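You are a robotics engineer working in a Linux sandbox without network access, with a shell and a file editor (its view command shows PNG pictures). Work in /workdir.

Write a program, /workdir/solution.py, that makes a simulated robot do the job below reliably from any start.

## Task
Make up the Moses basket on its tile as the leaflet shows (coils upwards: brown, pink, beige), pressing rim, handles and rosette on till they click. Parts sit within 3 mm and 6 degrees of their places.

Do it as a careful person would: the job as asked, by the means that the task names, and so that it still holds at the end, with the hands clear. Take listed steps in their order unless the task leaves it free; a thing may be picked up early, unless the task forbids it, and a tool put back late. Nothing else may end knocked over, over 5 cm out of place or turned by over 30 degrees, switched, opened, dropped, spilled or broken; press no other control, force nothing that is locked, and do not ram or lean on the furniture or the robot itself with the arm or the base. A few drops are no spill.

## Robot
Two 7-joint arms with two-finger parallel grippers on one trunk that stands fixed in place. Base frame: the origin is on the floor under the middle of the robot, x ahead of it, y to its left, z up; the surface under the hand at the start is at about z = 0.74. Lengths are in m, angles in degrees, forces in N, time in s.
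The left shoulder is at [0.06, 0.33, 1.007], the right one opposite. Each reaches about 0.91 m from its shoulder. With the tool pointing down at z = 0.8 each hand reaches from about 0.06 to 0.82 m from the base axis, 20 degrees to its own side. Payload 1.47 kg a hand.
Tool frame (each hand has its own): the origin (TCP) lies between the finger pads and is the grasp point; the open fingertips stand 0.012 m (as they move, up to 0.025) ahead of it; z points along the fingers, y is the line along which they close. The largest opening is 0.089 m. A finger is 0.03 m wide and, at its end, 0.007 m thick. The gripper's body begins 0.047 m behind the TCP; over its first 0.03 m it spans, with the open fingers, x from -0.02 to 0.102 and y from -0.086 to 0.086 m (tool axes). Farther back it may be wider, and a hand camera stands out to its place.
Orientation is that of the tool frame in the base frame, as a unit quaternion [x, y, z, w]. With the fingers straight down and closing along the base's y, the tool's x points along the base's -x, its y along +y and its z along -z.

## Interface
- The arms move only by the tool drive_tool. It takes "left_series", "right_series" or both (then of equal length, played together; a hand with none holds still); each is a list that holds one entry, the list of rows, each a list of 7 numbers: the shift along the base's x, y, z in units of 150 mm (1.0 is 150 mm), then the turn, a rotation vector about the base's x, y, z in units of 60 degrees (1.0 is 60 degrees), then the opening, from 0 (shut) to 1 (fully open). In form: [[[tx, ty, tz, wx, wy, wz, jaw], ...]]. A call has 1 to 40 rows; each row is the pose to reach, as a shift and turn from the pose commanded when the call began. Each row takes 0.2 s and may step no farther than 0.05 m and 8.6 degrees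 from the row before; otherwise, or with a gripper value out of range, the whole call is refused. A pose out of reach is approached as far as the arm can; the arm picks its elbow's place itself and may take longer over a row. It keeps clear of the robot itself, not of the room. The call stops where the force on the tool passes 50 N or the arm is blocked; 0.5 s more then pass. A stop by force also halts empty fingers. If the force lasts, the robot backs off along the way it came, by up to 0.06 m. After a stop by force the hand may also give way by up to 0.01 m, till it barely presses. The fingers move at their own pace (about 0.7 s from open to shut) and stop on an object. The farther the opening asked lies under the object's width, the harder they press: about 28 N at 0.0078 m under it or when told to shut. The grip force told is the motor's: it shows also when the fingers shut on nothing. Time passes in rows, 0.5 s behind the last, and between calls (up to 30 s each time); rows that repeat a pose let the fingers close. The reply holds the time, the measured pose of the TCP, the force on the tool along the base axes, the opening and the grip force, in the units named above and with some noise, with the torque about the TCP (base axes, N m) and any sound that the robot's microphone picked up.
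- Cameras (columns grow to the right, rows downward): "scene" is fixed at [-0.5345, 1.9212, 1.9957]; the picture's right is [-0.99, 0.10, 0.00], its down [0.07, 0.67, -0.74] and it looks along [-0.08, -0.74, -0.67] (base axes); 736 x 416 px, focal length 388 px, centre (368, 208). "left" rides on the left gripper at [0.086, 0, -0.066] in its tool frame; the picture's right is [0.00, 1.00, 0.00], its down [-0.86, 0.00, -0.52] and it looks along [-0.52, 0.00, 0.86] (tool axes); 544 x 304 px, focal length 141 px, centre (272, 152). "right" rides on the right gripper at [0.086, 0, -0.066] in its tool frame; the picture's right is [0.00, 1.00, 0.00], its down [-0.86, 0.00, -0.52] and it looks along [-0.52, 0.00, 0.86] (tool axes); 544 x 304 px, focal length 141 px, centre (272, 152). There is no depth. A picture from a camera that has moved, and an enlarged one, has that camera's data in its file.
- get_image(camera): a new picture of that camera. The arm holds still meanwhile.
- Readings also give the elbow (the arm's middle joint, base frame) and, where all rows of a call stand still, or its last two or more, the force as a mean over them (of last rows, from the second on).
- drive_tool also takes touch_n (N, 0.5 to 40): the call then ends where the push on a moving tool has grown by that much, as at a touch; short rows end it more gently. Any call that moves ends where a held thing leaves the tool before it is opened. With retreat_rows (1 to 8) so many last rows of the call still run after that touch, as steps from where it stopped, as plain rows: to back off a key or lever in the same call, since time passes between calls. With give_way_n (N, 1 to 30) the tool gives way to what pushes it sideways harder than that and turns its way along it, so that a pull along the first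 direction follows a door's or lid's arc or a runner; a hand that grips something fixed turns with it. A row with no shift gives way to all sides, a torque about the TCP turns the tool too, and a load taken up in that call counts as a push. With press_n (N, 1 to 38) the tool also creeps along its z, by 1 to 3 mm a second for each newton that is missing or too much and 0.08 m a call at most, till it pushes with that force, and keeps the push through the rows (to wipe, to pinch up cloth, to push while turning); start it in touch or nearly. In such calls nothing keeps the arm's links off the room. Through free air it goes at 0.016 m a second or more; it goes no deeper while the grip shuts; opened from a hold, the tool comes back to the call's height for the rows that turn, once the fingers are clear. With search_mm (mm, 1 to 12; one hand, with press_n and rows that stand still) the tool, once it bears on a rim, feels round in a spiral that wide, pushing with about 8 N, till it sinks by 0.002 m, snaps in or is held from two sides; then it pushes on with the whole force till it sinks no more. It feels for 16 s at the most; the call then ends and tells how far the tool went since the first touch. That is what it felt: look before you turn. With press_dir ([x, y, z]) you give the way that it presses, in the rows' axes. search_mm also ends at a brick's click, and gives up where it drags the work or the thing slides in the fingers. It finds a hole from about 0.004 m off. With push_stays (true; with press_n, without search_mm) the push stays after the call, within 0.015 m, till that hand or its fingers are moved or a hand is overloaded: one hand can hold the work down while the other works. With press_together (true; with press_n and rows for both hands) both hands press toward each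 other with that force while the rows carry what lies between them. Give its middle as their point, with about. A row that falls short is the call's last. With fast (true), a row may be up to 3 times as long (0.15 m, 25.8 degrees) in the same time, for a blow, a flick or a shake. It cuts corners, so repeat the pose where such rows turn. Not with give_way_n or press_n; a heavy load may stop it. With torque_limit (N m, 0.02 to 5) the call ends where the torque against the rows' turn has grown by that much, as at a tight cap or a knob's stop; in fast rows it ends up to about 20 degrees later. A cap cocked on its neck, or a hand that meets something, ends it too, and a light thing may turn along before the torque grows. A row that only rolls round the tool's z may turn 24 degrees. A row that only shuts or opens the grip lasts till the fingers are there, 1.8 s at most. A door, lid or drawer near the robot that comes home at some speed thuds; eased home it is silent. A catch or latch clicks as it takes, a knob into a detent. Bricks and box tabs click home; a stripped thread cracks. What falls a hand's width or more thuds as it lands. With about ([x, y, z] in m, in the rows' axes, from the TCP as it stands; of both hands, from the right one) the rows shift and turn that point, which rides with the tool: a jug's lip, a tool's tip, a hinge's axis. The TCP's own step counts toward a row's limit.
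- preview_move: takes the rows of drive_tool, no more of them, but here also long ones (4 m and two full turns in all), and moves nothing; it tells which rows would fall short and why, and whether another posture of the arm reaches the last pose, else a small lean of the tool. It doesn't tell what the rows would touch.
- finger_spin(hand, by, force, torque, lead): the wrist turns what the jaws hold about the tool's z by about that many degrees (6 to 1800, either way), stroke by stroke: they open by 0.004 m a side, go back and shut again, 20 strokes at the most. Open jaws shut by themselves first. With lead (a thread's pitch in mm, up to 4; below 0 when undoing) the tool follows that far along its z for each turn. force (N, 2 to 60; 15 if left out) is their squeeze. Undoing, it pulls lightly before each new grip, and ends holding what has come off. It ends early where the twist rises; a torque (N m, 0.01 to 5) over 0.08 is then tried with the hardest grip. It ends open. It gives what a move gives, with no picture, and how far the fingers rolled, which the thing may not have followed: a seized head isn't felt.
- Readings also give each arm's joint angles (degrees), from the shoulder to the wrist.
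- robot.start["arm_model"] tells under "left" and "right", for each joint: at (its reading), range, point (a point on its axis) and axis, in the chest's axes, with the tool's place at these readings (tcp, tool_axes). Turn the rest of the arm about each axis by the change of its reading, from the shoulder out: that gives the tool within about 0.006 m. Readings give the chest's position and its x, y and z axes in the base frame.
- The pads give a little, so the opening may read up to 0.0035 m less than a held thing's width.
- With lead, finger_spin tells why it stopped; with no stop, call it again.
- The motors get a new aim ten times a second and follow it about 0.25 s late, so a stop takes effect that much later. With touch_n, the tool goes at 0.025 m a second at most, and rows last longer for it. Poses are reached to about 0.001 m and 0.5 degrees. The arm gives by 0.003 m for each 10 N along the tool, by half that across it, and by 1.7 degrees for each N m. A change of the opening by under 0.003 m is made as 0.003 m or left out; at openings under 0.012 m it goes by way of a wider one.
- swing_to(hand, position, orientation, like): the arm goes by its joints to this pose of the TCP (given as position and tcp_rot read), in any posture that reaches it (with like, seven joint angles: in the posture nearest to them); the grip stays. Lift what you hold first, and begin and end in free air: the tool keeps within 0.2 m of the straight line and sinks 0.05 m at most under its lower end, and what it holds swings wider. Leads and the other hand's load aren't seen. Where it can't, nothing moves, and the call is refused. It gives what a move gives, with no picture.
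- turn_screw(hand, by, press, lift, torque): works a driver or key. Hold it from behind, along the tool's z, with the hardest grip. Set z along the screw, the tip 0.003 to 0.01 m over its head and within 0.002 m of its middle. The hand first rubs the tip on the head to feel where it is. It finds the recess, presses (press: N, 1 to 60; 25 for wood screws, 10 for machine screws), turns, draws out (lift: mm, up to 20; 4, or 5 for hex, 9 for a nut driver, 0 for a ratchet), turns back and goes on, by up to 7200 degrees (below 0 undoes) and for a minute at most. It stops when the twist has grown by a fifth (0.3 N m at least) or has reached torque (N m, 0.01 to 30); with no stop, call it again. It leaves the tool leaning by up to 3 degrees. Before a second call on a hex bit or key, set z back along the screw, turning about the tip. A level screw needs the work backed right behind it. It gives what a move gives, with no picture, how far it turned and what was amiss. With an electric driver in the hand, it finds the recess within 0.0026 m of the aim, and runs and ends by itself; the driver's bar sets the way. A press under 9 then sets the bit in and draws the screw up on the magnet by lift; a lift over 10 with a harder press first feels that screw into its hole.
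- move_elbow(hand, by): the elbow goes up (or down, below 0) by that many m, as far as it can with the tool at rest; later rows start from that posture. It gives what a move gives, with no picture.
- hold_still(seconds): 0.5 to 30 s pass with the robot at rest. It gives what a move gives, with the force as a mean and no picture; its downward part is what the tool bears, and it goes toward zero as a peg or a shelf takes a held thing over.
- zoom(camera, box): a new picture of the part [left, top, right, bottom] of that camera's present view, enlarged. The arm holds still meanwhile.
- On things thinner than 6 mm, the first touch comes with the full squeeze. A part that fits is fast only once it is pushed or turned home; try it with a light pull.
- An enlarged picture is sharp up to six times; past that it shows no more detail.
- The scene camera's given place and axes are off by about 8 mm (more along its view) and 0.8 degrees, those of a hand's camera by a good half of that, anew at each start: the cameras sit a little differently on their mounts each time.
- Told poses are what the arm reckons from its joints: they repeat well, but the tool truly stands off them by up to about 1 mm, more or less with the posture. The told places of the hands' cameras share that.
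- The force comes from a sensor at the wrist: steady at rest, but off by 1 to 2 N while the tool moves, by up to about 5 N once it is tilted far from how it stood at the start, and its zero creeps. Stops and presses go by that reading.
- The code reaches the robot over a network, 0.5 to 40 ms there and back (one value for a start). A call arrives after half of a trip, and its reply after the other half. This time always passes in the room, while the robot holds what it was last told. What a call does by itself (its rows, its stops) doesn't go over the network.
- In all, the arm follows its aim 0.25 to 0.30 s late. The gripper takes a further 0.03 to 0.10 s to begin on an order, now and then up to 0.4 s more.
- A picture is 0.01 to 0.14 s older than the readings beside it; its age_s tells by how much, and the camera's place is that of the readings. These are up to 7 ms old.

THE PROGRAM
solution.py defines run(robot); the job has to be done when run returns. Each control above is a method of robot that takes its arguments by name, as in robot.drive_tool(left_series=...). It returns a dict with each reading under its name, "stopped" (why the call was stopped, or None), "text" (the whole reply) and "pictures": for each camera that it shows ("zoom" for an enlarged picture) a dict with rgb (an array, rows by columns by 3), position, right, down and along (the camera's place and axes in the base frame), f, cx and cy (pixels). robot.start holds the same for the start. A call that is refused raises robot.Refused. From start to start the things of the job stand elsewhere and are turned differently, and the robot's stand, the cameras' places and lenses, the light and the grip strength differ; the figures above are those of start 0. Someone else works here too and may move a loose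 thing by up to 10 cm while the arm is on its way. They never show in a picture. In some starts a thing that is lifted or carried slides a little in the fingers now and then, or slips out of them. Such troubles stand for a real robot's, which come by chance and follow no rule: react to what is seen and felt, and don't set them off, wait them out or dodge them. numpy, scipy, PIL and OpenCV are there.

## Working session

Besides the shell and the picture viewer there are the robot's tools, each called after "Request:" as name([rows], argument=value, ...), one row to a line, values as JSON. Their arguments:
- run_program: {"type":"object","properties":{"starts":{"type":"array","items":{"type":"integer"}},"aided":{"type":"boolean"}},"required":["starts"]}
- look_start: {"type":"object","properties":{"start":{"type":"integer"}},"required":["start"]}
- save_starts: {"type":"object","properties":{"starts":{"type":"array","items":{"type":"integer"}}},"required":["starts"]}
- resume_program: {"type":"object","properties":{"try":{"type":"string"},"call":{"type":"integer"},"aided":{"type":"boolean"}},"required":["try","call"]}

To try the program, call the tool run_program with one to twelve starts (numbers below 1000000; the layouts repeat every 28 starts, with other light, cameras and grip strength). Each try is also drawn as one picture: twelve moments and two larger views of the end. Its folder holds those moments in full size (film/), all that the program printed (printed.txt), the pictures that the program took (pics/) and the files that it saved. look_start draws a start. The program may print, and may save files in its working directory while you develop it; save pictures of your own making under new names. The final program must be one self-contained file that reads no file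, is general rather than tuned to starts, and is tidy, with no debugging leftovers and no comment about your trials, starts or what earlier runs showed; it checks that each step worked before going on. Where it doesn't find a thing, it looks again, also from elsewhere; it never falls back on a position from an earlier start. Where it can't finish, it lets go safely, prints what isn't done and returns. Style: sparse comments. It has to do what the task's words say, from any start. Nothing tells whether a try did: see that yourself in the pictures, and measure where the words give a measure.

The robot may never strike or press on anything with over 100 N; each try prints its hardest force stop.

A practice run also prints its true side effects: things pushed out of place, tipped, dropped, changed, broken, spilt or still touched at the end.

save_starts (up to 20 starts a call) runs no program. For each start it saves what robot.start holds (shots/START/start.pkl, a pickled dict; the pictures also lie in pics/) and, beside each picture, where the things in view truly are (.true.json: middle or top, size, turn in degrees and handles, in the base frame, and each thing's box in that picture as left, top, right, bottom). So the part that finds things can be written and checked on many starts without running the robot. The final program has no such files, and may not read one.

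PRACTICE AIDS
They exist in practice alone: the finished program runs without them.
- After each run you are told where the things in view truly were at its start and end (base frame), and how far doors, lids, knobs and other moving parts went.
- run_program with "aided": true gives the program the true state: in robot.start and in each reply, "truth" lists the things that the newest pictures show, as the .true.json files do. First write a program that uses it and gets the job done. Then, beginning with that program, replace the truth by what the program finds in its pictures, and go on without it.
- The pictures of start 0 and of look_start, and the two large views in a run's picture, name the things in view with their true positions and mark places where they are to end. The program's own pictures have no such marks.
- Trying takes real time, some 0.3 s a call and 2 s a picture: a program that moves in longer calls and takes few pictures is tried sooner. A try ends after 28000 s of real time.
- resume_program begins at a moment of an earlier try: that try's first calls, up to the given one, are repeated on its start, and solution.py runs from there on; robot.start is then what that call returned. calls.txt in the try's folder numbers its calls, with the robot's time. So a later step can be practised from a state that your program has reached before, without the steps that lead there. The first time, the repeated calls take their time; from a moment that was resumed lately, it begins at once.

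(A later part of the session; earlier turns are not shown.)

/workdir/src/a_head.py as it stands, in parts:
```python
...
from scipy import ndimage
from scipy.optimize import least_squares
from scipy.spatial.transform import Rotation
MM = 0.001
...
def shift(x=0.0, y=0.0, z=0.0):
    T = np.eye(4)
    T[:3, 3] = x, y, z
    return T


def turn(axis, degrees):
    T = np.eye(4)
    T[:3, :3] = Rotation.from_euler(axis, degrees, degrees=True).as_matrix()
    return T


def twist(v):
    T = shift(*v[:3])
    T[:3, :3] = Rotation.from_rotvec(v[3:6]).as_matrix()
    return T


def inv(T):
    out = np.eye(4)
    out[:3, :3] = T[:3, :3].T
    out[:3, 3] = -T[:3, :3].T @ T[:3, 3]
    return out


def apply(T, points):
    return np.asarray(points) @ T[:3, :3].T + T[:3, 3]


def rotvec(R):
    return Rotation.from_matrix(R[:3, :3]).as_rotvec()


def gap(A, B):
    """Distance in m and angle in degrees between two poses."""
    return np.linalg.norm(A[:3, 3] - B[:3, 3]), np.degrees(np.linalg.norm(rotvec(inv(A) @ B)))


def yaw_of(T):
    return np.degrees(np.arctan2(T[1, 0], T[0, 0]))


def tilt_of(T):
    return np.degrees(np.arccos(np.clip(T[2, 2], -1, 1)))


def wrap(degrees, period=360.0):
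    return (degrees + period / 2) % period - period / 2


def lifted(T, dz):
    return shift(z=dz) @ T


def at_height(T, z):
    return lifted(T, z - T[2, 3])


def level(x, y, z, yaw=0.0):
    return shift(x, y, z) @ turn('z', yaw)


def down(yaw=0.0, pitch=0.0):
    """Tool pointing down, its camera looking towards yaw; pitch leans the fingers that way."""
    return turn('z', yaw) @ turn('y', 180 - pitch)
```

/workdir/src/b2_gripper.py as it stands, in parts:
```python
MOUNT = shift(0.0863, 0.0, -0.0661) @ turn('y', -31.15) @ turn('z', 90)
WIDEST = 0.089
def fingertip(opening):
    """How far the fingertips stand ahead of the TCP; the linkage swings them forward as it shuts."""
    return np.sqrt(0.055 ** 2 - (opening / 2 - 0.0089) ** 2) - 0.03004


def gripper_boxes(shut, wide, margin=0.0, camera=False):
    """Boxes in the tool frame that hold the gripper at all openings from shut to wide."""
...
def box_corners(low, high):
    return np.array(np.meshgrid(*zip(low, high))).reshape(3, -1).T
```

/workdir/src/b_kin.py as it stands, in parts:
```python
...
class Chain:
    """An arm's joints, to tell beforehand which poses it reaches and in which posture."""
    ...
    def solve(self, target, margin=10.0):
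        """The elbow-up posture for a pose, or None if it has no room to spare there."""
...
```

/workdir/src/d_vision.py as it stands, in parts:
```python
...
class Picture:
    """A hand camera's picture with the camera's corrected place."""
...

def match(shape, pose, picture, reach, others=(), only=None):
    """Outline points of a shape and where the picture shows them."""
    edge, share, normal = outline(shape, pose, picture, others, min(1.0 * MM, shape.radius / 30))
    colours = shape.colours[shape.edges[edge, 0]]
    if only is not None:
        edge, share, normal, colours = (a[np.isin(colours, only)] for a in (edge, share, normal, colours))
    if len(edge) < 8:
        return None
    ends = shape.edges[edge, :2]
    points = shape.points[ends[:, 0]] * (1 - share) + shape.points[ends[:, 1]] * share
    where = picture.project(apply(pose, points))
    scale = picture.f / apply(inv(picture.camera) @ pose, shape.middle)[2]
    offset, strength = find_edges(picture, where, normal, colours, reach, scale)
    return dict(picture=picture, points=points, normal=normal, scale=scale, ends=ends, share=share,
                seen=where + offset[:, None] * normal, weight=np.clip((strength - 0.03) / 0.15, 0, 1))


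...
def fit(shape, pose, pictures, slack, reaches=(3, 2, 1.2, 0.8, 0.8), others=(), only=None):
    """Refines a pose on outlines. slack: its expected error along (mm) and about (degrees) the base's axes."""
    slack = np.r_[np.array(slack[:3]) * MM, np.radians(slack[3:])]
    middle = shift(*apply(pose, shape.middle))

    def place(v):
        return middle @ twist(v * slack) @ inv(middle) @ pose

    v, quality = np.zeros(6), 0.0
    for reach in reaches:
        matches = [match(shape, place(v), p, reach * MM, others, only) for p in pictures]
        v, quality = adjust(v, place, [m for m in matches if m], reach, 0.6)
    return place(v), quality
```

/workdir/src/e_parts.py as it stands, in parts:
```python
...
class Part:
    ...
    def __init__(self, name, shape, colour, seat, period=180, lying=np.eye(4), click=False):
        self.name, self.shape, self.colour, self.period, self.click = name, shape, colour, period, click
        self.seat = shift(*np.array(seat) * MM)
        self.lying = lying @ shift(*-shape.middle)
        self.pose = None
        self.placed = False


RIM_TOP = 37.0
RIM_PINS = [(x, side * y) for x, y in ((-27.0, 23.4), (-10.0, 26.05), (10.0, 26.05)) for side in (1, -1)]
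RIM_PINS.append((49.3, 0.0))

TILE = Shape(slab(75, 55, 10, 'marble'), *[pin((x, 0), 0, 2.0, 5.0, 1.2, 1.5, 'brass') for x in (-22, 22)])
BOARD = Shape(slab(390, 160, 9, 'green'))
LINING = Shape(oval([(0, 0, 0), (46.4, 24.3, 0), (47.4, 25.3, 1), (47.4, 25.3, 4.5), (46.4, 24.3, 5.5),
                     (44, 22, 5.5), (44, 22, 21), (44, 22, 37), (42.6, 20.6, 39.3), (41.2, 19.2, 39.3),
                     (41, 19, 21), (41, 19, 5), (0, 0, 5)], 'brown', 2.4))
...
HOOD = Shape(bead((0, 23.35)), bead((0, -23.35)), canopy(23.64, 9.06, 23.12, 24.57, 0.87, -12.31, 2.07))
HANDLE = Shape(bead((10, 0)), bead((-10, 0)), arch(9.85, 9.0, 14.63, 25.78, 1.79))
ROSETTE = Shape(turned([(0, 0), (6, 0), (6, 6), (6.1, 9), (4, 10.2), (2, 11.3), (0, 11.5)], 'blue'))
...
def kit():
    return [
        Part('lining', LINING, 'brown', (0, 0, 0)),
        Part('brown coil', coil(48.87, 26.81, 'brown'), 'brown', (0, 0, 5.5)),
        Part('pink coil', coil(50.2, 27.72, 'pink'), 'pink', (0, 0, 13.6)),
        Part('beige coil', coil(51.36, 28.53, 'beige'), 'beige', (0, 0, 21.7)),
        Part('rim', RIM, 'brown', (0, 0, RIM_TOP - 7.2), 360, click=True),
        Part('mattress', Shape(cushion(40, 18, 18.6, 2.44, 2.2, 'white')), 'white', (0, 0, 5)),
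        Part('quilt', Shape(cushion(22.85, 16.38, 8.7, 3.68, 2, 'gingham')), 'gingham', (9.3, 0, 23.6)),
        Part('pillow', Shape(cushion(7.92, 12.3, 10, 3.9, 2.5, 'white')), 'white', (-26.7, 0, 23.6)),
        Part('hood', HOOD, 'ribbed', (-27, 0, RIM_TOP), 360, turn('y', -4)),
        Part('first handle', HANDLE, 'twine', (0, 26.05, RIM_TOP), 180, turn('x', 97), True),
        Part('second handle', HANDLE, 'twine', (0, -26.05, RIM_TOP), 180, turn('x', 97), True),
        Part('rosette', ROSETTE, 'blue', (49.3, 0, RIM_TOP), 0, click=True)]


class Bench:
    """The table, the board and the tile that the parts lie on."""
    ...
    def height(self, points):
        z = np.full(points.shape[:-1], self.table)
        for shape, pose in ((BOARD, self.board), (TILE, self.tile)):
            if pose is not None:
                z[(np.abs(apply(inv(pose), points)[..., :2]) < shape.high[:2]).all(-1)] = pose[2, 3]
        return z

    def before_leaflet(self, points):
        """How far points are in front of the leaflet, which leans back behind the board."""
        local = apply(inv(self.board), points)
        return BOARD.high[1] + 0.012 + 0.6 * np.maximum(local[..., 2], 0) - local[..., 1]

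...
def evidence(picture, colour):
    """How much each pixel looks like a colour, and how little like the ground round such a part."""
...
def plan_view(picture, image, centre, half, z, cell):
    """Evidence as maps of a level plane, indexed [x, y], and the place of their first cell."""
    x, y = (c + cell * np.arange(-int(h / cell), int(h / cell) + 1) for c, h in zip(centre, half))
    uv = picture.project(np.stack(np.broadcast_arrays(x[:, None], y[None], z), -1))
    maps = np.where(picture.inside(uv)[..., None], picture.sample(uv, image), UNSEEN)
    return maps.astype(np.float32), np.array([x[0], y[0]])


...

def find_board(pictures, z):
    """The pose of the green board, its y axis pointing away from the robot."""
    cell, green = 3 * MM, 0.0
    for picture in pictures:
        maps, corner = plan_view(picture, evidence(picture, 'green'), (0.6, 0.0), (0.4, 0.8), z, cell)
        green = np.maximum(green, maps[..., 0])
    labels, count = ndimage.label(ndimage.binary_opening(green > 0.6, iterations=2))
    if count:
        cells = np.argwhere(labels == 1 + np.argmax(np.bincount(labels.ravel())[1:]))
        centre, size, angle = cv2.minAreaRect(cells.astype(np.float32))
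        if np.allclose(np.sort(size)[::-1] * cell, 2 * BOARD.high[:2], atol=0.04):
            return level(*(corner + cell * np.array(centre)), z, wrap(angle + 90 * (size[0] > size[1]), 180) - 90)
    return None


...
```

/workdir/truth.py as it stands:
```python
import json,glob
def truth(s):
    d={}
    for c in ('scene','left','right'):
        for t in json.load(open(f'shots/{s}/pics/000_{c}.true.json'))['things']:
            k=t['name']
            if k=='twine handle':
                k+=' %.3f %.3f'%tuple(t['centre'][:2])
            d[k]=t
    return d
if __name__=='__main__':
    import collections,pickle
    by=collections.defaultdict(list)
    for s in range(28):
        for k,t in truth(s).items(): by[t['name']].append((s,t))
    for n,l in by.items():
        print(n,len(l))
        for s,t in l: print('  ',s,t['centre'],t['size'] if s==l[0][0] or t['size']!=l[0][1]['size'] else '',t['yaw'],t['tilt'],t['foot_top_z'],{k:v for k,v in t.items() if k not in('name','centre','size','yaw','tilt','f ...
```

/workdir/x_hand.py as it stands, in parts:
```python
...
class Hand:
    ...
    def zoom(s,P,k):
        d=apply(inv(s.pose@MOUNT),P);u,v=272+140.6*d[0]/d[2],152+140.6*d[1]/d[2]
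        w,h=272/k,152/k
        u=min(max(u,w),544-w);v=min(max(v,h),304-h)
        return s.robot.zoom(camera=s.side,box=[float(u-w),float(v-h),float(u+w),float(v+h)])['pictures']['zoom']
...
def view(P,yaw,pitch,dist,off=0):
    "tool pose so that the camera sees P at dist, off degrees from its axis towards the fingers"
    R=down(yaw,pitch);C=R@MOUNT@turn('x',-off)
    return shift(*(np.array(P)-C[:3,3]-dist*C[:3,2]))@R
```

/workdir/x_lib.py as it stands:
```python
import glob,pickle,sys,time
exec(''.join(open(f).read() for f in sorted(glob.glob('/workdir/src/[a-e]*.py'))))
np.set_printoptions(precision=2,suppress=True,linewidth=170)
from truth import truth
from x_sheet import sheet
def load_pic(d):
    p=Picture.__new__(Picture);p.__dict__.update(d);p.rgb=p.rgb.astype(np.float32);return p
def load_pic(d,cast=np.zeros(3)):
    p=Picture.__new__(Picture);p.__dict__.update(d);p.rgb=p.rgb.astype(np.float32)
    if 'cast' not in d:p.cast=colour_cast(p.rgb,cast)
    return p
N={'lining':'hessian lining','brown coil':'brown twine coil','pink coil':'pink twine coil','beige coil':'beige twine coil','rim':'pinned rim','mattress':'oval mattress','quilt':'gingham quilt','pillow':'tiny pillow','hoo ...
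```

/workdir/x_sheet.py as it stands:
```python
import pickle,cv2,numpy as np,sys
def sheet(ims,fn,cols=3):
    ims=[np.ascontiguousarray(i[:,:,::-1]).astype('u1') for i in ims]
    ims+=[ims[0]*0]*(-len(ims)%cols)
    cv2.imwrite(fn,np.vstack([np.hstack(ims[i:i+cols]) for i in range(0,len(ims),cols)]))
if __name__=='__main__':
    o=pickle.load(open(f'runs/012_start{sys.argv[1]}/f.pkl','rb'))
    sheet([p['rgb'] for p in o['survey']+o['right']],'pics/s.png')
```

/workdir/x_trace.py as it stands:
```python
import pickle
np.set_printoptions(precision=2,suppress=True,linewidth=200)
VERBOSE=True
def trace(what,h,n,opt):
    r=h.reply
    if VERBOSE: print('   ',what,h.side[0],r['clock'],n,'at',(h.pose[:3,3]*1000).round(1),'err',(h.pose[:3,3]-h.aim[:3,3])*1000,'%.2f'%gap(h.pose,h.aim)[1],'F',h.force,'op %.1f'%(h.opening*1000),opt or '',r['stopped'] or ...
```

```bash
cd /workdir
cat > src/f_hand.py <<'E'
# ---------------------------------------------------------------- one arm

def between(A, B, step=0.045, spin=0.0):
    """Poses from A to B in steps that a row allows, turning by spin degrees about the vertical on the way."""
    rest = rotvec(turn('z', -spin) @ B @ inv(A))
    way = B[:3, 3] - A[:3, 3]
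    count = max(1, int(np.ceil(max(np.linalg.norm(way) / step,
                                   (abs(spin) + np.degrees(np.linalg.norm(rest))) / 8.0))))
    poses = []
    for s in np.arange(1, count + 1) / count:
        T = turn('z', s * spin) @ twist(np.r_[0, 0, 0, s * rest]) @ A
        T[:3, 3] = A[:3, 3] + s * way
        poses.append(T)
    return poses


def camera_view(point, yaw, pitch, distance, aside=0.0):
    """Tool pose whose camera sees a point from this distance, aside degrees towards the fingers."""
    tool = down(yaw, pitch)
    ray = tool @ MOUNT @ turn('x', -aside)
    return shift(*(np.asarray(point) - ray[:3, 3] - distance * ray[:3, 2])) @ tool


class Hand:
    """aim is the pose last commanded, pose the one last read; load is a held part and its pose in the tool."""

    def __init__(self, robot, side):
        self.robot, self.side = robot, side
        self.outward = 1 if side == 'left' else -1
        self.chain = Chain(robot.start['arm_model'][side], np.array(robot.start['chest position']))
        self.home = shift(0.3, 0.035 + 0.415 * self.outward, 1.08) @ down(180)
        self.fix, self.cast = np.eye(4), np.zeros(3)
        self.asked, self.load, self.heard = WIDEST, None, ''
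        self.read(robot.start)
        self.aim = self.pose

    def read(self, reply):
        self.pose = shift(*reply[self.side + '_position'])
        self.pose[:3, :3] = Rotation.from_quat(reply[self.side + '_tcp_rot']).as_matrix()
        self.opening = reply[self.side + '_opening']
        self.force = np.array(reply[self.side + '_contact_force'])
        self.joints = np.radians(reply[self.side + '_joint angles'])
        self.heard += reply.get('text', '')
        self.reply = reply

    def reaches(self, *poses):
        return all(T[1, 3] * self.outward > 0.1 - 0.55 * T[0, 3] and self.chain.solve(T) is not None
                   for T in poses)

    def drive(self, poses, settle=2, **options):
        """Plays poses as rows; tells whether the hand got to the last one."""
        poses = list(poses) + list(poses[-1:]) * settle
        while poses:
            rows = []
            for T in poses[:40]:
                way, spin = T[:3, 3] - self.aim[:3, 3], np.degrees(rotvec(T @ inv(self.aim)))
                if np.linalg.norm(spin) > 165:
                    break
                rows.append([*(way / 0.15).tolist(), *(spin / 60).tolist(), float(self.asked / WIDEST)])
            self.read(self.robot.drive_tool(**{self.side + '_series': [rows]}, **options))
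            self.aim, poses = poses[len(rows) - 1], poses[len(rows):]
            distance, angle = gap(self.aim, self.pose)
            halted = self.reply['stopped'] or 'out of reach' in self.reply['text'] or distance > 0.015 or angle > 5
            if halted or 'press_n' in options:
                self.aim = self.pose
                return not halted
        return True

    def line(self, target, step=0.045, **options):
        return self.drive(between(self.aim, target, step), **options)

    def rest(self, seconds=0.5):
        self.read(self.robot.hold_still(seconds=seconds))

    def spin_to(self, target):
        """The turn about the vertical that takes the wrist to a pose without meeting its end stop."""
        q = self.chain.solve(target, margin=3.0)
        if q is None:
            return None
        bearing = [np.arctan2(*(T[:3, 3] - self.chain.shoulder)[1::-1]) for T in (self.aim, target)]
        needed = np.degrees(bearing[1] - bearing[0] - self.chain.roll_sense * (q[6] - self.joints[6]))
        R = target @ inv(self.aim)
        return needed + wrap(np.degrees(np.arctan2(R[1, 0] - R[0, 1], R[0, 0] + R[1, 1])) - needed)

    def swing(self, target):
        """Goes by the joints into the elbow-up posture; for use in free air."""
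        q = self.chain.solve(target, margin=3.0)
        if q is None:
            return False
        try:
            self.read(self.robot.swing_to(
                hand=self.side, position=target[:3, 3].tolist(), like=np.degrees(q).tolist(),
                orientation=Rotation.from_matrix(target[:3, :3]).as_quat().tolist()))
        except self.robot.Refused:
            return False
        arrived = gap(target, self.pose)[0] < 0.003 and not self.reply['stopped']
        self.aim = target if arrived else self.pose
        return arrived

    def jaws(self, opening):
        self.asked = float(np.clip(opening, 0.0, WIDEST))
        self.drive([self.aim], settle=1)

    def look(self, point, span):
        """An enlarged picture that shows about span m round a point."""
        local = apply(inv(self.pose @ MOUNT @ self.fix), point)
        whole = self.robot.start['pictures'][self.side]
        size = np.array(whole['rgb'].shape[1::-1])
        half = size / 2 / np.clip(size[1] * local[2] / (whole['f'] * span), 1.0, 6.0)
        middle = np.array([whole['cx'], whole['cy']]) + whole['f'] * local[:2] / max(local[2], 0.01)
        middle = np.clip(middle, half, size - half)
        reply = self.robot.zoom(camera=self.side, box=np.r_[middle - half, middle + half].tolist())
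        picture = Picture(reply['pictures']['zoom'], self.fix, self.opening, self.cast)
        self.cast = picture.cast
        return picture


E
cat > src/g_grips.py <<'E'
# ---------------------------------------------------------------- grips

class Grip:
    """The tool's pose in a part's frame, the part's width there and the opening to come in with.

    Built in a frame, in mm: the pads meet at (x, y) and their lowest corner is at the height tips.
    """

    def __init__(self, x, y, tips, width, yaw, pitch=0.0, spare=12.0, frame=np.eye(4)):
        self.width, self.wide, self.pitch = width * MM, min((width + spare) * MM, WIDEST), pitch
        slope = np.tan(np.radians(abs(pitch))) + 1e-9
        ahead = (min(30 / np.hypot(1, slope), 5 / slope) - 5 * slope) / 2
        side = 1 if pitch >= 0 else -1
        self.tool = (frame @ level(x * MM, y * MM, tips * MM, yaw) @ shift(-side * ahead * MM) @ down(0, pitch)
                     @ shift(-side * 0.015, 0, -fingertip(self.width)))


def fitting_grips(part):
    """Upright grips that leave the fingers clear of the basket when the part goes on."""
    shape = part.shape
    width, top = 2 * shape.high[1] / MM, shape.high[2] / MM
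    if shape is ROSETTE:
        return [Grip(0, 0, 4.0, 12, yaw) for yaw in range(0, 360, 30)]
    if shape is HANDLE:
        return [Grip(0, 0, 10.0, 3.6, yaw, spare=10) for yaw in (0, 180)]
    if shape is HOOD:
        return [Grip(-4, 0, 2.0, width, yaw) for yaw in (180, 0)]
    if shape is LINING:
        return [Grip(0, 0, 18.0, 44, yaw, spare=16) for yaw in (180, 0)]
    if part.bedding:
        return [Grip(0, 0, top - 5.5, width, yaw) for yaw in (180, 0)]
    return [Grip(0, 0, tips, width, yaw, spare=spare) for tips, spare in ((1.5, 12), (3.0, 7)) for yaw in (180, 0)]


def bead_grips(pitches, yaws=(0,), offsets=(-8,)):
    """Grips across the beads of a handle that lies on either face; at yaw 0 the arch is away from the camera."""
    frames = [turn('z', face) @ turn('y', -90) @ turn('x', 90) for face in (90, -90)]
    return [Grip(4.5 + offset * (pitch == 0) * 1.0, 0, -3.0, 28.2, yaw, pitch, 8, frame)
            for pitch in pitches for offset in offsets for yaw in yaws for frame in frames]


def moving_grips(part):
    """Any grip that will do to move a part to a better place, the simplest first."""
    shape = part.shape
    length, width, top = 2 * shape.high[0] / MM, 2 * shape.high[1] / MM, shape.high[2] / MM
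    pitches = (0, 12, 22, 32, 42)
    if shape is HANDLE:
        return bead_grips(pitches + (-12, -22, -32), (0, 180), (0,))
    if shape is ROSETTE:
        holds = [(0, 0, 1.5, 12, yaw) for yaw in range(0, 180, 30)]
    elif shape is HOOD:
        holds = [(0, 0, 1.2, width, 0), (-11, 0, 6.0, 25, 90)]
    elif part.bedding:
        holds = [(0, 0, 1.5, width, 0), (0, 0, 1.5, length, 90)]
    else:
        a, b, tips, width = (42.5, 20.5, 22.0, 44) if shape is LINING else (
            (length / 2 + 44.8) / 2, (width / 2 + 22.8) / 2, 1.5, width)
        holds = [(0, 0, tips, width, 0)]
        for t in np.radians(np.arange(0, 360, 30)):
            c, s = np.cos(t), np.sin(t)
            r = (abs(c) ** 2.4 + abs(s) ** 2.4) ** (-1 / 2.4)
            normal = np.arctan2(np.sign(s) * abs(s) ** 1.4 / b, np.sign(c) * abs(c) ** 1.4 / a)
            holds.append((a * r * c, b * r * s, tips, width / 2 - 19, np.degrees(normal) + 90))
    return [Grip(x, y, tips, size, yaw + flip, pitch)
            for group in (holds[:1], holds[1:]) for pitch in pitches
            for x, y, tips, size, yaw in group for flip in (0, 180)]


E
python - <<'E'
s=open('/workdir/src/e_parts.py').read()
s=s.replace("        self.pose = None\n","        self.bedding = name in ('mattress', 'quilt', 'pillow')\n        self.pose = None\n")
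open('/workdir/src/e_parts.py','w').write(s)
E
cat > t.py <<'E'
from x_lib import *
exec(open('src/f_hand.py').read()+open('src/g_grips.py').read())
for g in bead_grips((0,30),(0,)):print(g.tool[:3]*[1,1,1,1000],apply(g.tool,[[.015,0,fingertip(g.width)],[-.015,0,fingertip(g.width)]])*1000)
g=Grip(0,0,1.5,50,0,30);print(g.tool[:3]*[1,1,1,1000],apply(g.tool,[[.015,0,fingertip(g.width)],[-.015,0,fingertip(g.width)]])*1000)
g=Grip(0,0,1.5,50,0,-30);print(g.tool[:3]*[1,1,1,1000],apply(g.tool,[[.015,0,fingertip(g.width)],[-.015,0,fingertip(g.width)]])*1000)
E
python t.py
```

```text
[[-0.   -0.   -1.   21.71]
 [-0.   -1.    0.   -0.  ]
 [-1.    0.    0.   -3.5 ]] [[ -3.   -0.  -18.5]
 [ -3.    0.   11.5]]
[[  0.     0.     1.   -21.71]
 [  0.     1.    -0.     0.  ]
 [ -1.     0.     0.    -3.5 ]] [[  3.    0.  -18.5]
 [  3.   -0.   11.5]]
[[-0.5  -0.   -0.87 25.9 ]
 [ 0.   -1.    0.   -0.  ]
 [-0.87  0.    0.5   2.25]] [[-3.    0.    1.61]
 [12.    0.   27.59]]
[[  0.5    0.     0.87 -25.9 ]
 [  0.     1.    -0.    -0.  ]
 [ -0.87   0.     0.5    2.25]] [[  3.    -0.     1.61]
 [-12.    -0.    27.59]]
[[-0.87  0.    0.5  -1.17]
 [ 0.    1.    0.    0.  ]
 [-0.5   0.   -0.87 28.53]] [[-2.89  0.    1.5 ]
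 [23.09  0.   16.5 ]]
[[-0.87  0.   -0.5   1.17]
 [ 0.    1.    0.    0.  ]
 [ 0.5   0.   -0.87 28.53]] [[-23.09   0.    16.5 ]
 [  2.89   0.     1.5 ]]
```

```bash
cd /workdir && ls src && python - <<'E'
s=open('src/g_grips.py').read()
a=s.index('def bead_grips');b=s.index('def moving_grips')
s=s[:a]+'''def bead_grips(x, pitches, yaws):
    """Grips across the beads of a handle that lies on either face; at yaw 0 its arch points away from the camera."""
    frames = [turn('z', face) @ turn('y', -90) @ turn('x', 90) for face in (0, 180)]
    return [Grip(x, 0, -3.0, 28.2, yaw, pitch, 8, frame) for pitch in pitches for yaw in yaws for frame in frames]


'''+s[b:]
s=s.replace("return bead_grips(pitches + (-12, -22, -32), (0, 180), (0,))","return bead_grips(4.5, pitches + (-12, -22, -32), (0, 180))")
open('src/g_grips.py','w').write(s)
E
cat > t.py <<'E'
from x_lib import *
exec(open('src/f_hand.py').read()+open('src/g_grips.py').read())
for g in bead_grips(-7,(0,),(0,))+bead_grips(4.5,(30,),(0,)):print(g.tool[:3]*[1,1,1,1000],apply(g.tool,[[.015,0,fingertip(g.width)],[-.015,0,fingertip(g.width)]])*1000)
print(open('runs/012_start6/calls.txt').read()[:1500])
E
python t.py
```

```text
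a_head.py
b2_gripper.py
b_kin.py
c_shapes.py
d_vision.py
e_parts.py
f_hand.py
g_grips.py
[[ -0.    -1.     0.    -0.  ]
 [  0.     0.     1.   -21.71]
 [ -1.     0.     0.    -7.  ]] [[ -0.   3. -22.]
 [  0.   3.   8.]]
[[ 0.    1.   -0.    0.  ]
 [-0.   -0.   -1.   21.71]
 [-1.    0.    0.   -7.  ]] [[  0.  -3. -22.]
 [ -0.  -3.   8.]]
[[ -0.    -1.     0.    -0.  ]
 [  0.5    0.     0.87 -25.9 ]
 [ -0.87   0.     0.5    2.25]] [[  0.     3.     1.61]
 [  0.   -12.    27.59]]
[[ 0.    1.   -0.    0.  ]
 [-0.5  -0.   -0.87 25.9 ]
 [-0.87  0.    0.5   2.25]] [[-0.   -3.    1.61]
 [-0.   12.   27.59]]
1 3.3 s swing_to
2 6.3 s swing_to
3 7.5 s drive_tool
4 7.6 s zoom
5 10.2 s swing_to
6 12.2 s drive_tool
7 12.3 s zoom
8 13.9 s swing_to
9 15.1 s drive_tool
10 15.2 s zoom
11 17.0 s swing_to
12 18.2 s drive_tool
13 18.3 s zoom
14 22.3 s drive_tool
15 22.3 s zoom
16 25.9 s drive_tool
17 26.0 s zoom
18 28.0 s drive_tool
19 28.0 s zoom
20 32.2 s drive_tool
21 32.3 s zoom
22 33.9 s drive_tool
23 33.9 s zoom
24 37.9 s drive_tool
25 42.0 s drive_tool
26 43.0 s hold_still
27 44.4 s drive_tool
28 45.8 s drive_tool
29 47.2 s drive_tool
30 48.6 s drive_tool
31 51.1 s swing_to
32 52.6 s swing_to
33 53.8 s drive_tool
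34 53.9 s zoom
35 55.9 s swing_to
36 57.1 s drive_tool
37 57.1 s zoom
38 61.2 s drive_tool
39 61.2 s zoom
40 63.0 s drive_tool
41 63.0 s zoom
42 67.0 s drive_tool
43 67.1 s zoom
44 69.1 s drive_tool
45 69.1 s zoom
46 73.3 s drive_tool
47 73.4 s zoom
48 75.0 s drive_tool
49 75.0 s zoom
50 79.0 s drive_tool
51 82.8 s drive_tool
52 83.8 s hold_still
53 85.2 s drive_tool
54 86.6 s drive_tool
55 88.0 s drive_tool
56 89.4 s drive_tool
57 91.5 s swing_to
```

```bash
cd /workdir && python - <<'E'
s=open('src/g_grips.py').read()
a=s.index('def fitting_grips');b=s.index('def bead_grips')
s=s[:a]+'''def fitting_grips(part):
    """Upright grips, the camera at the foot end, that leave the fingers clear of the basket."""
    shape = part.shape
    width, top = 2 * shape.high[1] / MM, shape.high[2] / MM
    if shape is ROSETTE:
        return [Grip(0, 0, 4.0, 12, 180)]
    if shape is HANDLE:
        return [Grip(0, 0, 9.8, 3.6, 180, spare=10)]
    if shape is HOOD:
        return [Grip(-4, 0, 2.0, width, 180)]
    if shape is LINING:
        return [Grip(0, 0, 18.0, 44, 180, spare=16)]
    if part.bedding:
        return [Grip(0, 0, top - 5.5, width, 180)]
    return [Grip(0, 0, 1.5, width, 180), Grip(0, 0, 3.0, width, 180, spare=7)]


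'''+s[b:]
open('src/g_grips.py','w').write(s)
s=open('src/e_parts.py').read()
s=s.replace("(49.3, 0, RIM_TOP), 0, click=True","(49.3, 0, RIM_TOP), 30, click=True")
s=s.replace('''        self.placed = False

''','''        self.placed = False

    def alike(self, pose):
        return [pose @ turn('z', yaw) for yaw in range(0, 360, self.period)]

    def nearest(self, pose, to):
        return min(self.alike(pose), key=lambda T: gap(T, to)[1])

''',1)
s=s.replace('''    def before_leaflet''','''    def edges(self):
        """Points along the upper edges of the board and the tile."""
        s = np.linspace(0, 1, 200)[:, None, None]
        rounds = [apply(pose, shape.points[2:16:4]) for shape, pose in ((BOARD, self.board), (TILE, self.tile))]
        return np.vstack([(c + s * (np.roll(c, 1, 0) - c)).reshape(-1, 3) for c in rounds])

    def before_leaflet''')
s=s.replace('''def find_board''','''def leftovers(pictures, bench, known):
    """Points on whatever else stands on the board, such as its spare pins."""
    cell, z, views = 2 * MM, bench.board[2, 3] + 2 * MM, []
    for picture in pictures:
        image = evidence(picture, 'twine')
        maps, corner = plan_view(picture, image, bench.board[:2, 3], (0.2, 0.43), z, cell)
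        views.append(np.where(maps[..., 0] == maps[..., 1], maps[..., 0], np.inf))
    warm = np.min(views, 0)
    xy = corner + cell * np.argwhere(np.isfinite(warm) & (warm > 0.15))
    points = np.c_[xy, np.full(len(xy), z + 4 * MM)]
    keep = (np.abs(apply(inv(bench.board), points)[:, :2]) < BOARD.high[:2] - 8 * MM).all(1)
    for area in known:
        keep &= [cv2.pointPolygonTest(area, tuple(p / MM), True) < -12 for p in xy]
    return points[keep]


def find_board''')
open('src/e_parts.py','w').write(s)
s=open('src/d_vision.py').read()
s=s.replace("others=(), only=None):\n    \"\"\"Refines a pose on outlines. slack: its expected error along (mm) and about (degrees) the base's axes.","others=(), only=None, axes=np.eye(4)):\n    \"\"\"Refines a pose on outlines. slack: its expected error along (mm) and about (degrees) some axes.")
s=s.replace("    middle = shift(*apply(pose, shape.middle))\n","    middle = shift(*(apply(pose, shape.middle) - axes[:3, 3])) @ axes\n")
open('src/d_vision.py','w').write(s)
E
cat > src/h_plan.py <<'E'
# ---------------------------------------------------------------- what is where, and what is free

VIEW = 0.09


def touches(tool, boxes, points):
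    local = apply(inv(tool), points)
    local = local[(np.abs(local) < 0.12).all(1)]
    return any(((local > low) & (local < high)).all(1).any() for low, high in boxes)


class Scene:
    """The parts and the bench as last seen, and the moves that they leave room for."""

    def __init__(self, hands):
        self.hands, self.parts = hands, kit()
        self.bench, self.clutter = None, np.empty((0, 3))

    def bodies(self, but=None):
        """Shapes and poses of the parts that lie about or are built in."""
        held = [hand.load[0] for hand in self.hands if hand.load]
        return [(p.shape, p.pose) for p in self.parts if p.pose is not None and p is not but and p not in held]

    def things(self, but=None):
        return np.vstack([apply(pose, shape.cloud[::7]) for shape, pose in self.bodies(but)] + [self.clutter])

    def fits(self, tool, shut, wide, things, room=3 * MM, under=0.4 * MM):
        """Whether the gripper has room there, beside things and above the bench."""
        boxes = gripper_boxes(shut, wide, under, True)
        corners = apply(tool, np.vstack([box_corners(*box) for box in boxes]))
        return ((corners[:, 2] > self.bench.height(corners)).all()
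                and self.bench.before_leaflet(corners).min() > 6 * MM
                and not touches(tool, boxes, self.bench.edges())
                and not touches(tool, gripper_boxes(shut, wide, room, True), things))

    def can_grip(self, hand, pose, grip, things):
        tool = pose @ grip.tool
        return hand.reaches(tool, lifted(tool, VIEW)) and self.fits(tool, grip.width, grip.wide, things)

    def seat(self, part):
        """Where a part goes, judged from the one that it sits on."""
        lining, rim = self.parts[0], self.parts[4]
        base = rim if part.seat[2, 3] >= RIM_TOP * MM else lining
        if part is base or not base.placed:
            return self.bench.tile @ part.seat
        return base.pose @ inv(base.seat) @ part.seat

    def fitters(self, part):
        tool = self.seat(part) @ fitting_grips(part)[0].tool
        return [hand for hand in self.hands if hand.reaches(tool, lifted(tool, VIEW))]

    def direct(self, part, pose, things):
        """A hand, a pose of the part and a grip with which it can be taken from there and fitted."""
        if part.shape is HANDLE:
            hands = [hand for hand in self.hands if set(self.fitters(part)) - {hand}][::-1]
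            grips = bead_grips(-7.0, (0,), (0,))[:1]
        else:
            hands, grips = self.fitters(part), fitting_grips(part)
        for hand in hands:
            for grip in grips:
                for T in part.alike(pose):
                    if (T @ grip.tool)[2, 2] < -0.8 and self.can_grip(hand, T, grip, things):
                        return hand, T, grip
        return None

    def free_spots(self, part, near, things):
        """Flat places with room round them, as (x, y), the handiest first."""
        reach = part.shape.radius + 0.02
        xy = np.mgrid[0.36:0.74:0.02, -0.44:0.45:0.02].reshape(2, -1).T
        ring_ = reach * np.exp(1j * np.linspace(0, 2 * np.pi, 24))[:, None].view(float)
        ground = self.bench.height(np.pad(xy[:, None] + ring_, ((0, 0), (0, 0), (0, 1))))
        on_board = np.abs(ground - self.bench.board[2, 3]).max(1) < MM
        on_table = np.abs(ground - self.bench.table).max(1) < MM
        good = (on_board | on_table) & self.bench.holds(xy) & (cKDTree(things[:, :2]).query(xy)[0] > reach)
        pale = part.colour in ('white', 'beige', 'twine')
        cost = (np.linalg.norm(xy - near, axis=1) + 0.7 * np.linalg.norm(xy - self.bench.tile[:2, 3], axis=1)
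                + (0.6 if pale else 0.1) * on_table)
        return xy[good][np.argsort(cost[good])]

    def better_place(self, hand, part, held, wide, things):
        """Where a hand can lay down a part, held like that, so that it can be fitted from there."""
        for xy in self.free_spots(part, hand.pose[:2, 3] if hand.load else part.pose[:2, 3], things)[:150]:
            if not any(np.linalg.norm(xy - h.chain.shoulder[:2]) < 0.68 for h in self.takers(part)):
                continue
            bearing = np.degrees(np.arctan2(*(xy - hand.chain.shoulder[:2])[::-1]))
            poses = [T for yaw in range(0, min(part.period * 2, 360), 30)
                     for T in part.alike(self.bench.rest(part, xy, yaw)) if (T @ inv(held))[2, 2] < -0.6]
            for T in sorted(poses, key=lambda T: abs(wrap(yaw_of(T @ inv(held)) - bearing))):
                tool = T @ inv(held)
                if (hand.reaches(tool, lifted(tool, VIEW)) and self.fits(tool, wide - 0.01, wide, things, under=0.0)
                        and all(self.direct(part, shift(*xy) @ turn('z', d) @ shift(*-xy) @ T, things)
                                for d in (0, 15, -15))):
                    return T
        return None

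    def takers(self, part):
        fitters = self.fitters(part)
        return [hand for hand in self.hands if set(fitters) - {hand}] if part.shape is HANDLE else fitters

    def plan(self, part):
        """How to take a part: hand, the part's pose, grip, and whether it can be fitted in that grip."""
        things = self.things(part)
        way = self.direct(part, part.pose, things)
        if way:
            return *way, True
        hands = sorted(self.hands, key=lambda hand: np.linalg.norm(part.pose[:3, 3] - hand.chain.shoulder))
        for grip in moving_grips(part):
            for hand in hands:
                if ((part.pose @ grip.tool)[2, 2] < -0.6 and self.can_grip(hand, part.pose, grip, things)
                        and self.better_place(hand, part, inv(grip.tool), grip.wide, things) is not None):
                    return hand, part.pose, grip, False
        return None

    def route(self, hand, target):
        """Poses that take a hand up, across and down to a target, no higher than need be."""
        start, things = hand.aim, self.things()
        spin = hand.spin_to(target)
        if spin is None:
            return None
        middle = (start[:3, 3] + target[:3, 3]) / 2 - hand.chain.shoulder
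        via = hand.chain.shoulder + middle * min(1.0, 0.52 / np.linalg.norm(middle[:2]))
        lowest = min(start[2, 3], target[2, 3])
        for rise in (0.0, 0.015, 0.03, 0.05, 0.075, 0.1, 0.14, 0.2):
            A, B = (at_height(T, max(T[2, 3], lowest + rise)) for T in (start, target))
            C, D = (shift(*(np.r_[via[:2], max(A[2, 3], B[2, 3])] - T[:3, 3])) @ T for T in (A, B))
            for turning in (spin, spin - 360 * np.sign(spin)):
                for across in (between(A, B, 0.035, turning),
                               between(A, C, 0.035) + between(C, D, spin=turning) + between(D, B, 0.035)):
                    if self.passable(hand, [A] + across, things):
                        return between(start, A) + across + between(B, target, 0.03)
        return None

    def passable(self, hand, poses, things):
        tree = cKDTree(things) if hand.load and len(things) else None
        shut, wide = sorted((hand.opening, hand.opening if hand.load else hand.asked))
        for A, B in zip(poses, poses[1:]):
            for T in between(A, B, 0.012):
                if not self.fits(T, shut, wide, things, 5 * MM, 4 * MM):
                    return False
                if hand.load:
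                    points = apply(T @ hand.load[1], hand.load[0].shape.cloud[::9])
                    if (points[:, 2] - self.bench.height(points)).min() < 4 * MM or (
                            tree and tree.query(points, distance_upper_bound=4 * MM)[0].min() < 1):
                        return False
        roll = hand.joints[6]
        for T in poses:
            q = hand.chain.solve(T, margin=2.0)
            if q is None or abs(q[6] - roll) > 2.0:
                return False
            roll = q[6]
        return True


E
sed -i 's/^from scipy.optimize import least_squares/from scipy.spatial import cKDTree/' src/a_head.py
cat > t_plan.py <<'E'
from x_lib import *
exec(''.join(open(f).read() for f in sorted(glob.glob('/workdir/src/[f-h]*.py'))))
class R: pass
def scene(s):
    r=R();r.start=pickle.load(open(f'shots/{s}/start.pkl','rb'));tr=truth(s);c=tr['small marble tile']['centre']
    sc=Scene([Hand(r,'right'),Hand(r,'left')])
    bx=.085 if c[0]<.57 else .07
    sc.bench=Bench(level(c[0]+bx,c[1],.749,-90),level(c[0],c[1],.759,-90));tr=dict(tr)
    for p in sc.parts:
        k=[k for k in tr if k.startswith(N[p.name])]
        if k:
            t=tr.pop(k[0]);p.pose=sc.bench.rest(p,np.array(t['centre'][:2]),t['yaw']);p.tt=t['tilt']
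    return sc
if __name__=='__main__':
  for s in map(int,sys.argv[1:]):
    sc=scene(s);out=[];t=time.time()
    for p in sc.parts:
        if p.pose is not None:
            w=sc.plan(p)
            out.append(p.name[:5]+':'+('NONE(%.2f %.2f t%.0f/%d)'%(*p.pose[:2,3],tilt_of(p.pose),p.tt) if w is None else w[0].side[0].upper()+('' if w[3] else '~%d/%.0f'%(w[2].pitch,w[2].width*1000))))
        p.pose=sc.seat(p);p.placed=True
    print(s,' '.join(out),'%.0fs'%(time.time()-t),flush=True)
E
export OMP_NUM_THREADS=1 OPENBLAS_NUM_THREADS=1; timeout 550 python t_plan.py $(seq 0 13) > /tmp/a 2>&1 & timeout 550 python t_plan.py $(seq 14 27) >/tmp/b 2>&1; wait; cat /tmp/a /tmp/b
```

```text
0 linin:R brown:R pink :R beige:R rim:R mattr:L~22/36 quilt:R pillo:L hood:R~12/55 first:L secon:R~22/28 1s
1 linin:R brown:R pink :L~0/55 beige:R rim:R~0/11 mattr:L~22/36 quilt:R~22/33 pillo:L hood:R first:L secon:R 1s
2 linin:L~0/44 brown:R pink :R beige:R rim:R mattr:R quilt:R~12/33 pillo:L hood:R~22/55 first:L secon:R~-12/28 1s
3 linin:L brown:R pink :L beige:R rim:R mattr:R~12/80 quilt:R pillo:L hood:R first:L secon:R~22/28 0s
4 linin:L brown:R pink :L beige:R rim:R~22/59 mattr:NONE(0.79 0.16 t0/0) quilt:R~12/33 pillo:L hood:R first:L~12/28 secon:R~12/28 1s
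5 linin:L brown:R pink :L beige:R rim:R mattr:L~22/80 quilt:R~32/46 hood:R first:R~12/28 1s
6 linin:L brown:R pink :L beige:R rim:L~12/11 mattr:L quilt:R~12/33 pillo:L hood:R~32/55 first:L secon:R 1s
7 linin:L brown:R pink :L beige:R rim:L mattr:L quilt:L~32/46 pillo:L hood:R first:L secon:NONE(0.47 -0.32 t95/89) 0s
8 linin:L~0/44 brown:R pink :R beige:R rim:R~12/59 mattr:R~32/80 quilt:NONE(0.74 -0.13 t0/0) pillo:L~0/25 hood:R~32/25 first:L secon:L 1s
9 linin:R brown:R pink :L beige:R rim:R mattr:L~32/36 quilt:R pillo:L hood:R first:NONE(0.45 -0.07 t97/97) secon:R roset:L~0/12 1s
10 linin:L brown:R pink :L beige:R rim:R~12/59 mattr:L quilt:R~0/46 pillo:L hood:R first:L secon:R 0s
11 linin:R brown:R pink :R beige:R rim:R~12/59 mattr:R~22/36 quilt:R~12/33 hood:R first:L secon:R~12/28 2s
12 linin:L brown:R pink :L beige:R~0/10 rim:L~0/11 mattr:L~22/36 quilt:R pillo:L hood:R~12/55 first:L secon:R 1s
13 linin:L brown:R pink :L beige:R rim:R~12/11 mattr:R~22/36 quilt:R hood:R first:L secon:R 1s
14 linin:R brown:R pink :L beige:R rim:R~12/59 mattr:L quilt:R pillo:L~12/25 hood:R first:L~12/28 secon:R 1s
15 linin:R brown:R pink :R beige:R rim:R mattr:L~12/36 quilt:R~32/46 pillo:L~32/25 hood:R first:L secon:R~12/28 roset:L~0/12 2s
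16 linin:R brown:R pink :L beige:R rim:R~12/59 mattr:L quilt:R pillo:L hood:R first:L~12/28 secon:L 0s
17 linin:R brown:R pink :L beige:R rim:R mattr:L quilt:R pillo:L hood:R first:L secon:L 0s
18 linin:L brown:R pink :L beige:R rim:L mattr:L quilt:R~22/33 pillo:L hood:R first:L secon:R 0s
19 linin:L brown:R pink :R beige:R rim:R~12/59 mattr:L~12/36 quilt:R pillo:L hood:R first:L secon:R 0s
20 linin:R brown:R pink :R beige:R rim:R mattr:L quilt:R~32/33 pillo:L hood:R first:L secon:L roset:L~0/12 1s
21 linin:L brown:R pink :L beige:R rim:R mattr:L~0/36 quilt:R~22/33 pillo:L hood:R first:L secon:R 0s
22 linin:R brown:R~0/8 pink :L beige:R rim:R~12/59 mattr:L quilt:R pillo:L hood:R first:L secon:R 1s
23 linin:R brown:R pink :R beige:R rim:R~0/59 mattr:L~22/36 quilt:R pillo:L hood:R~12/55 first:NONE(0.47 0.18 t97/97) secon:R 1s
24 linin:R brown:R pink :R beige:R rim:R mattr:L~12/36 quilt:R pillo:L~12/25 hood:R first:L~12/28 secon:R 1s
25 linin:L brown:R pink :R beige:R rim:R mattr:R~22/36 quilt:R~12/33 pillo:L hood:R first:NONE(0.48 0.12 t98/84) secon:NONE(0.46 -0.15 t97/97) 1s
26 linin:R brown:R pink :R beige:R rim:R mattr:R~12/36 quilt:R pillo:L hood:R first:L secon:R~12/28 0s
27 linin:R brown:R pink :L beige:R rim:R mattr:L quilt:R~32/33 pillo:L hood:R first:L secon:R 0s
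```

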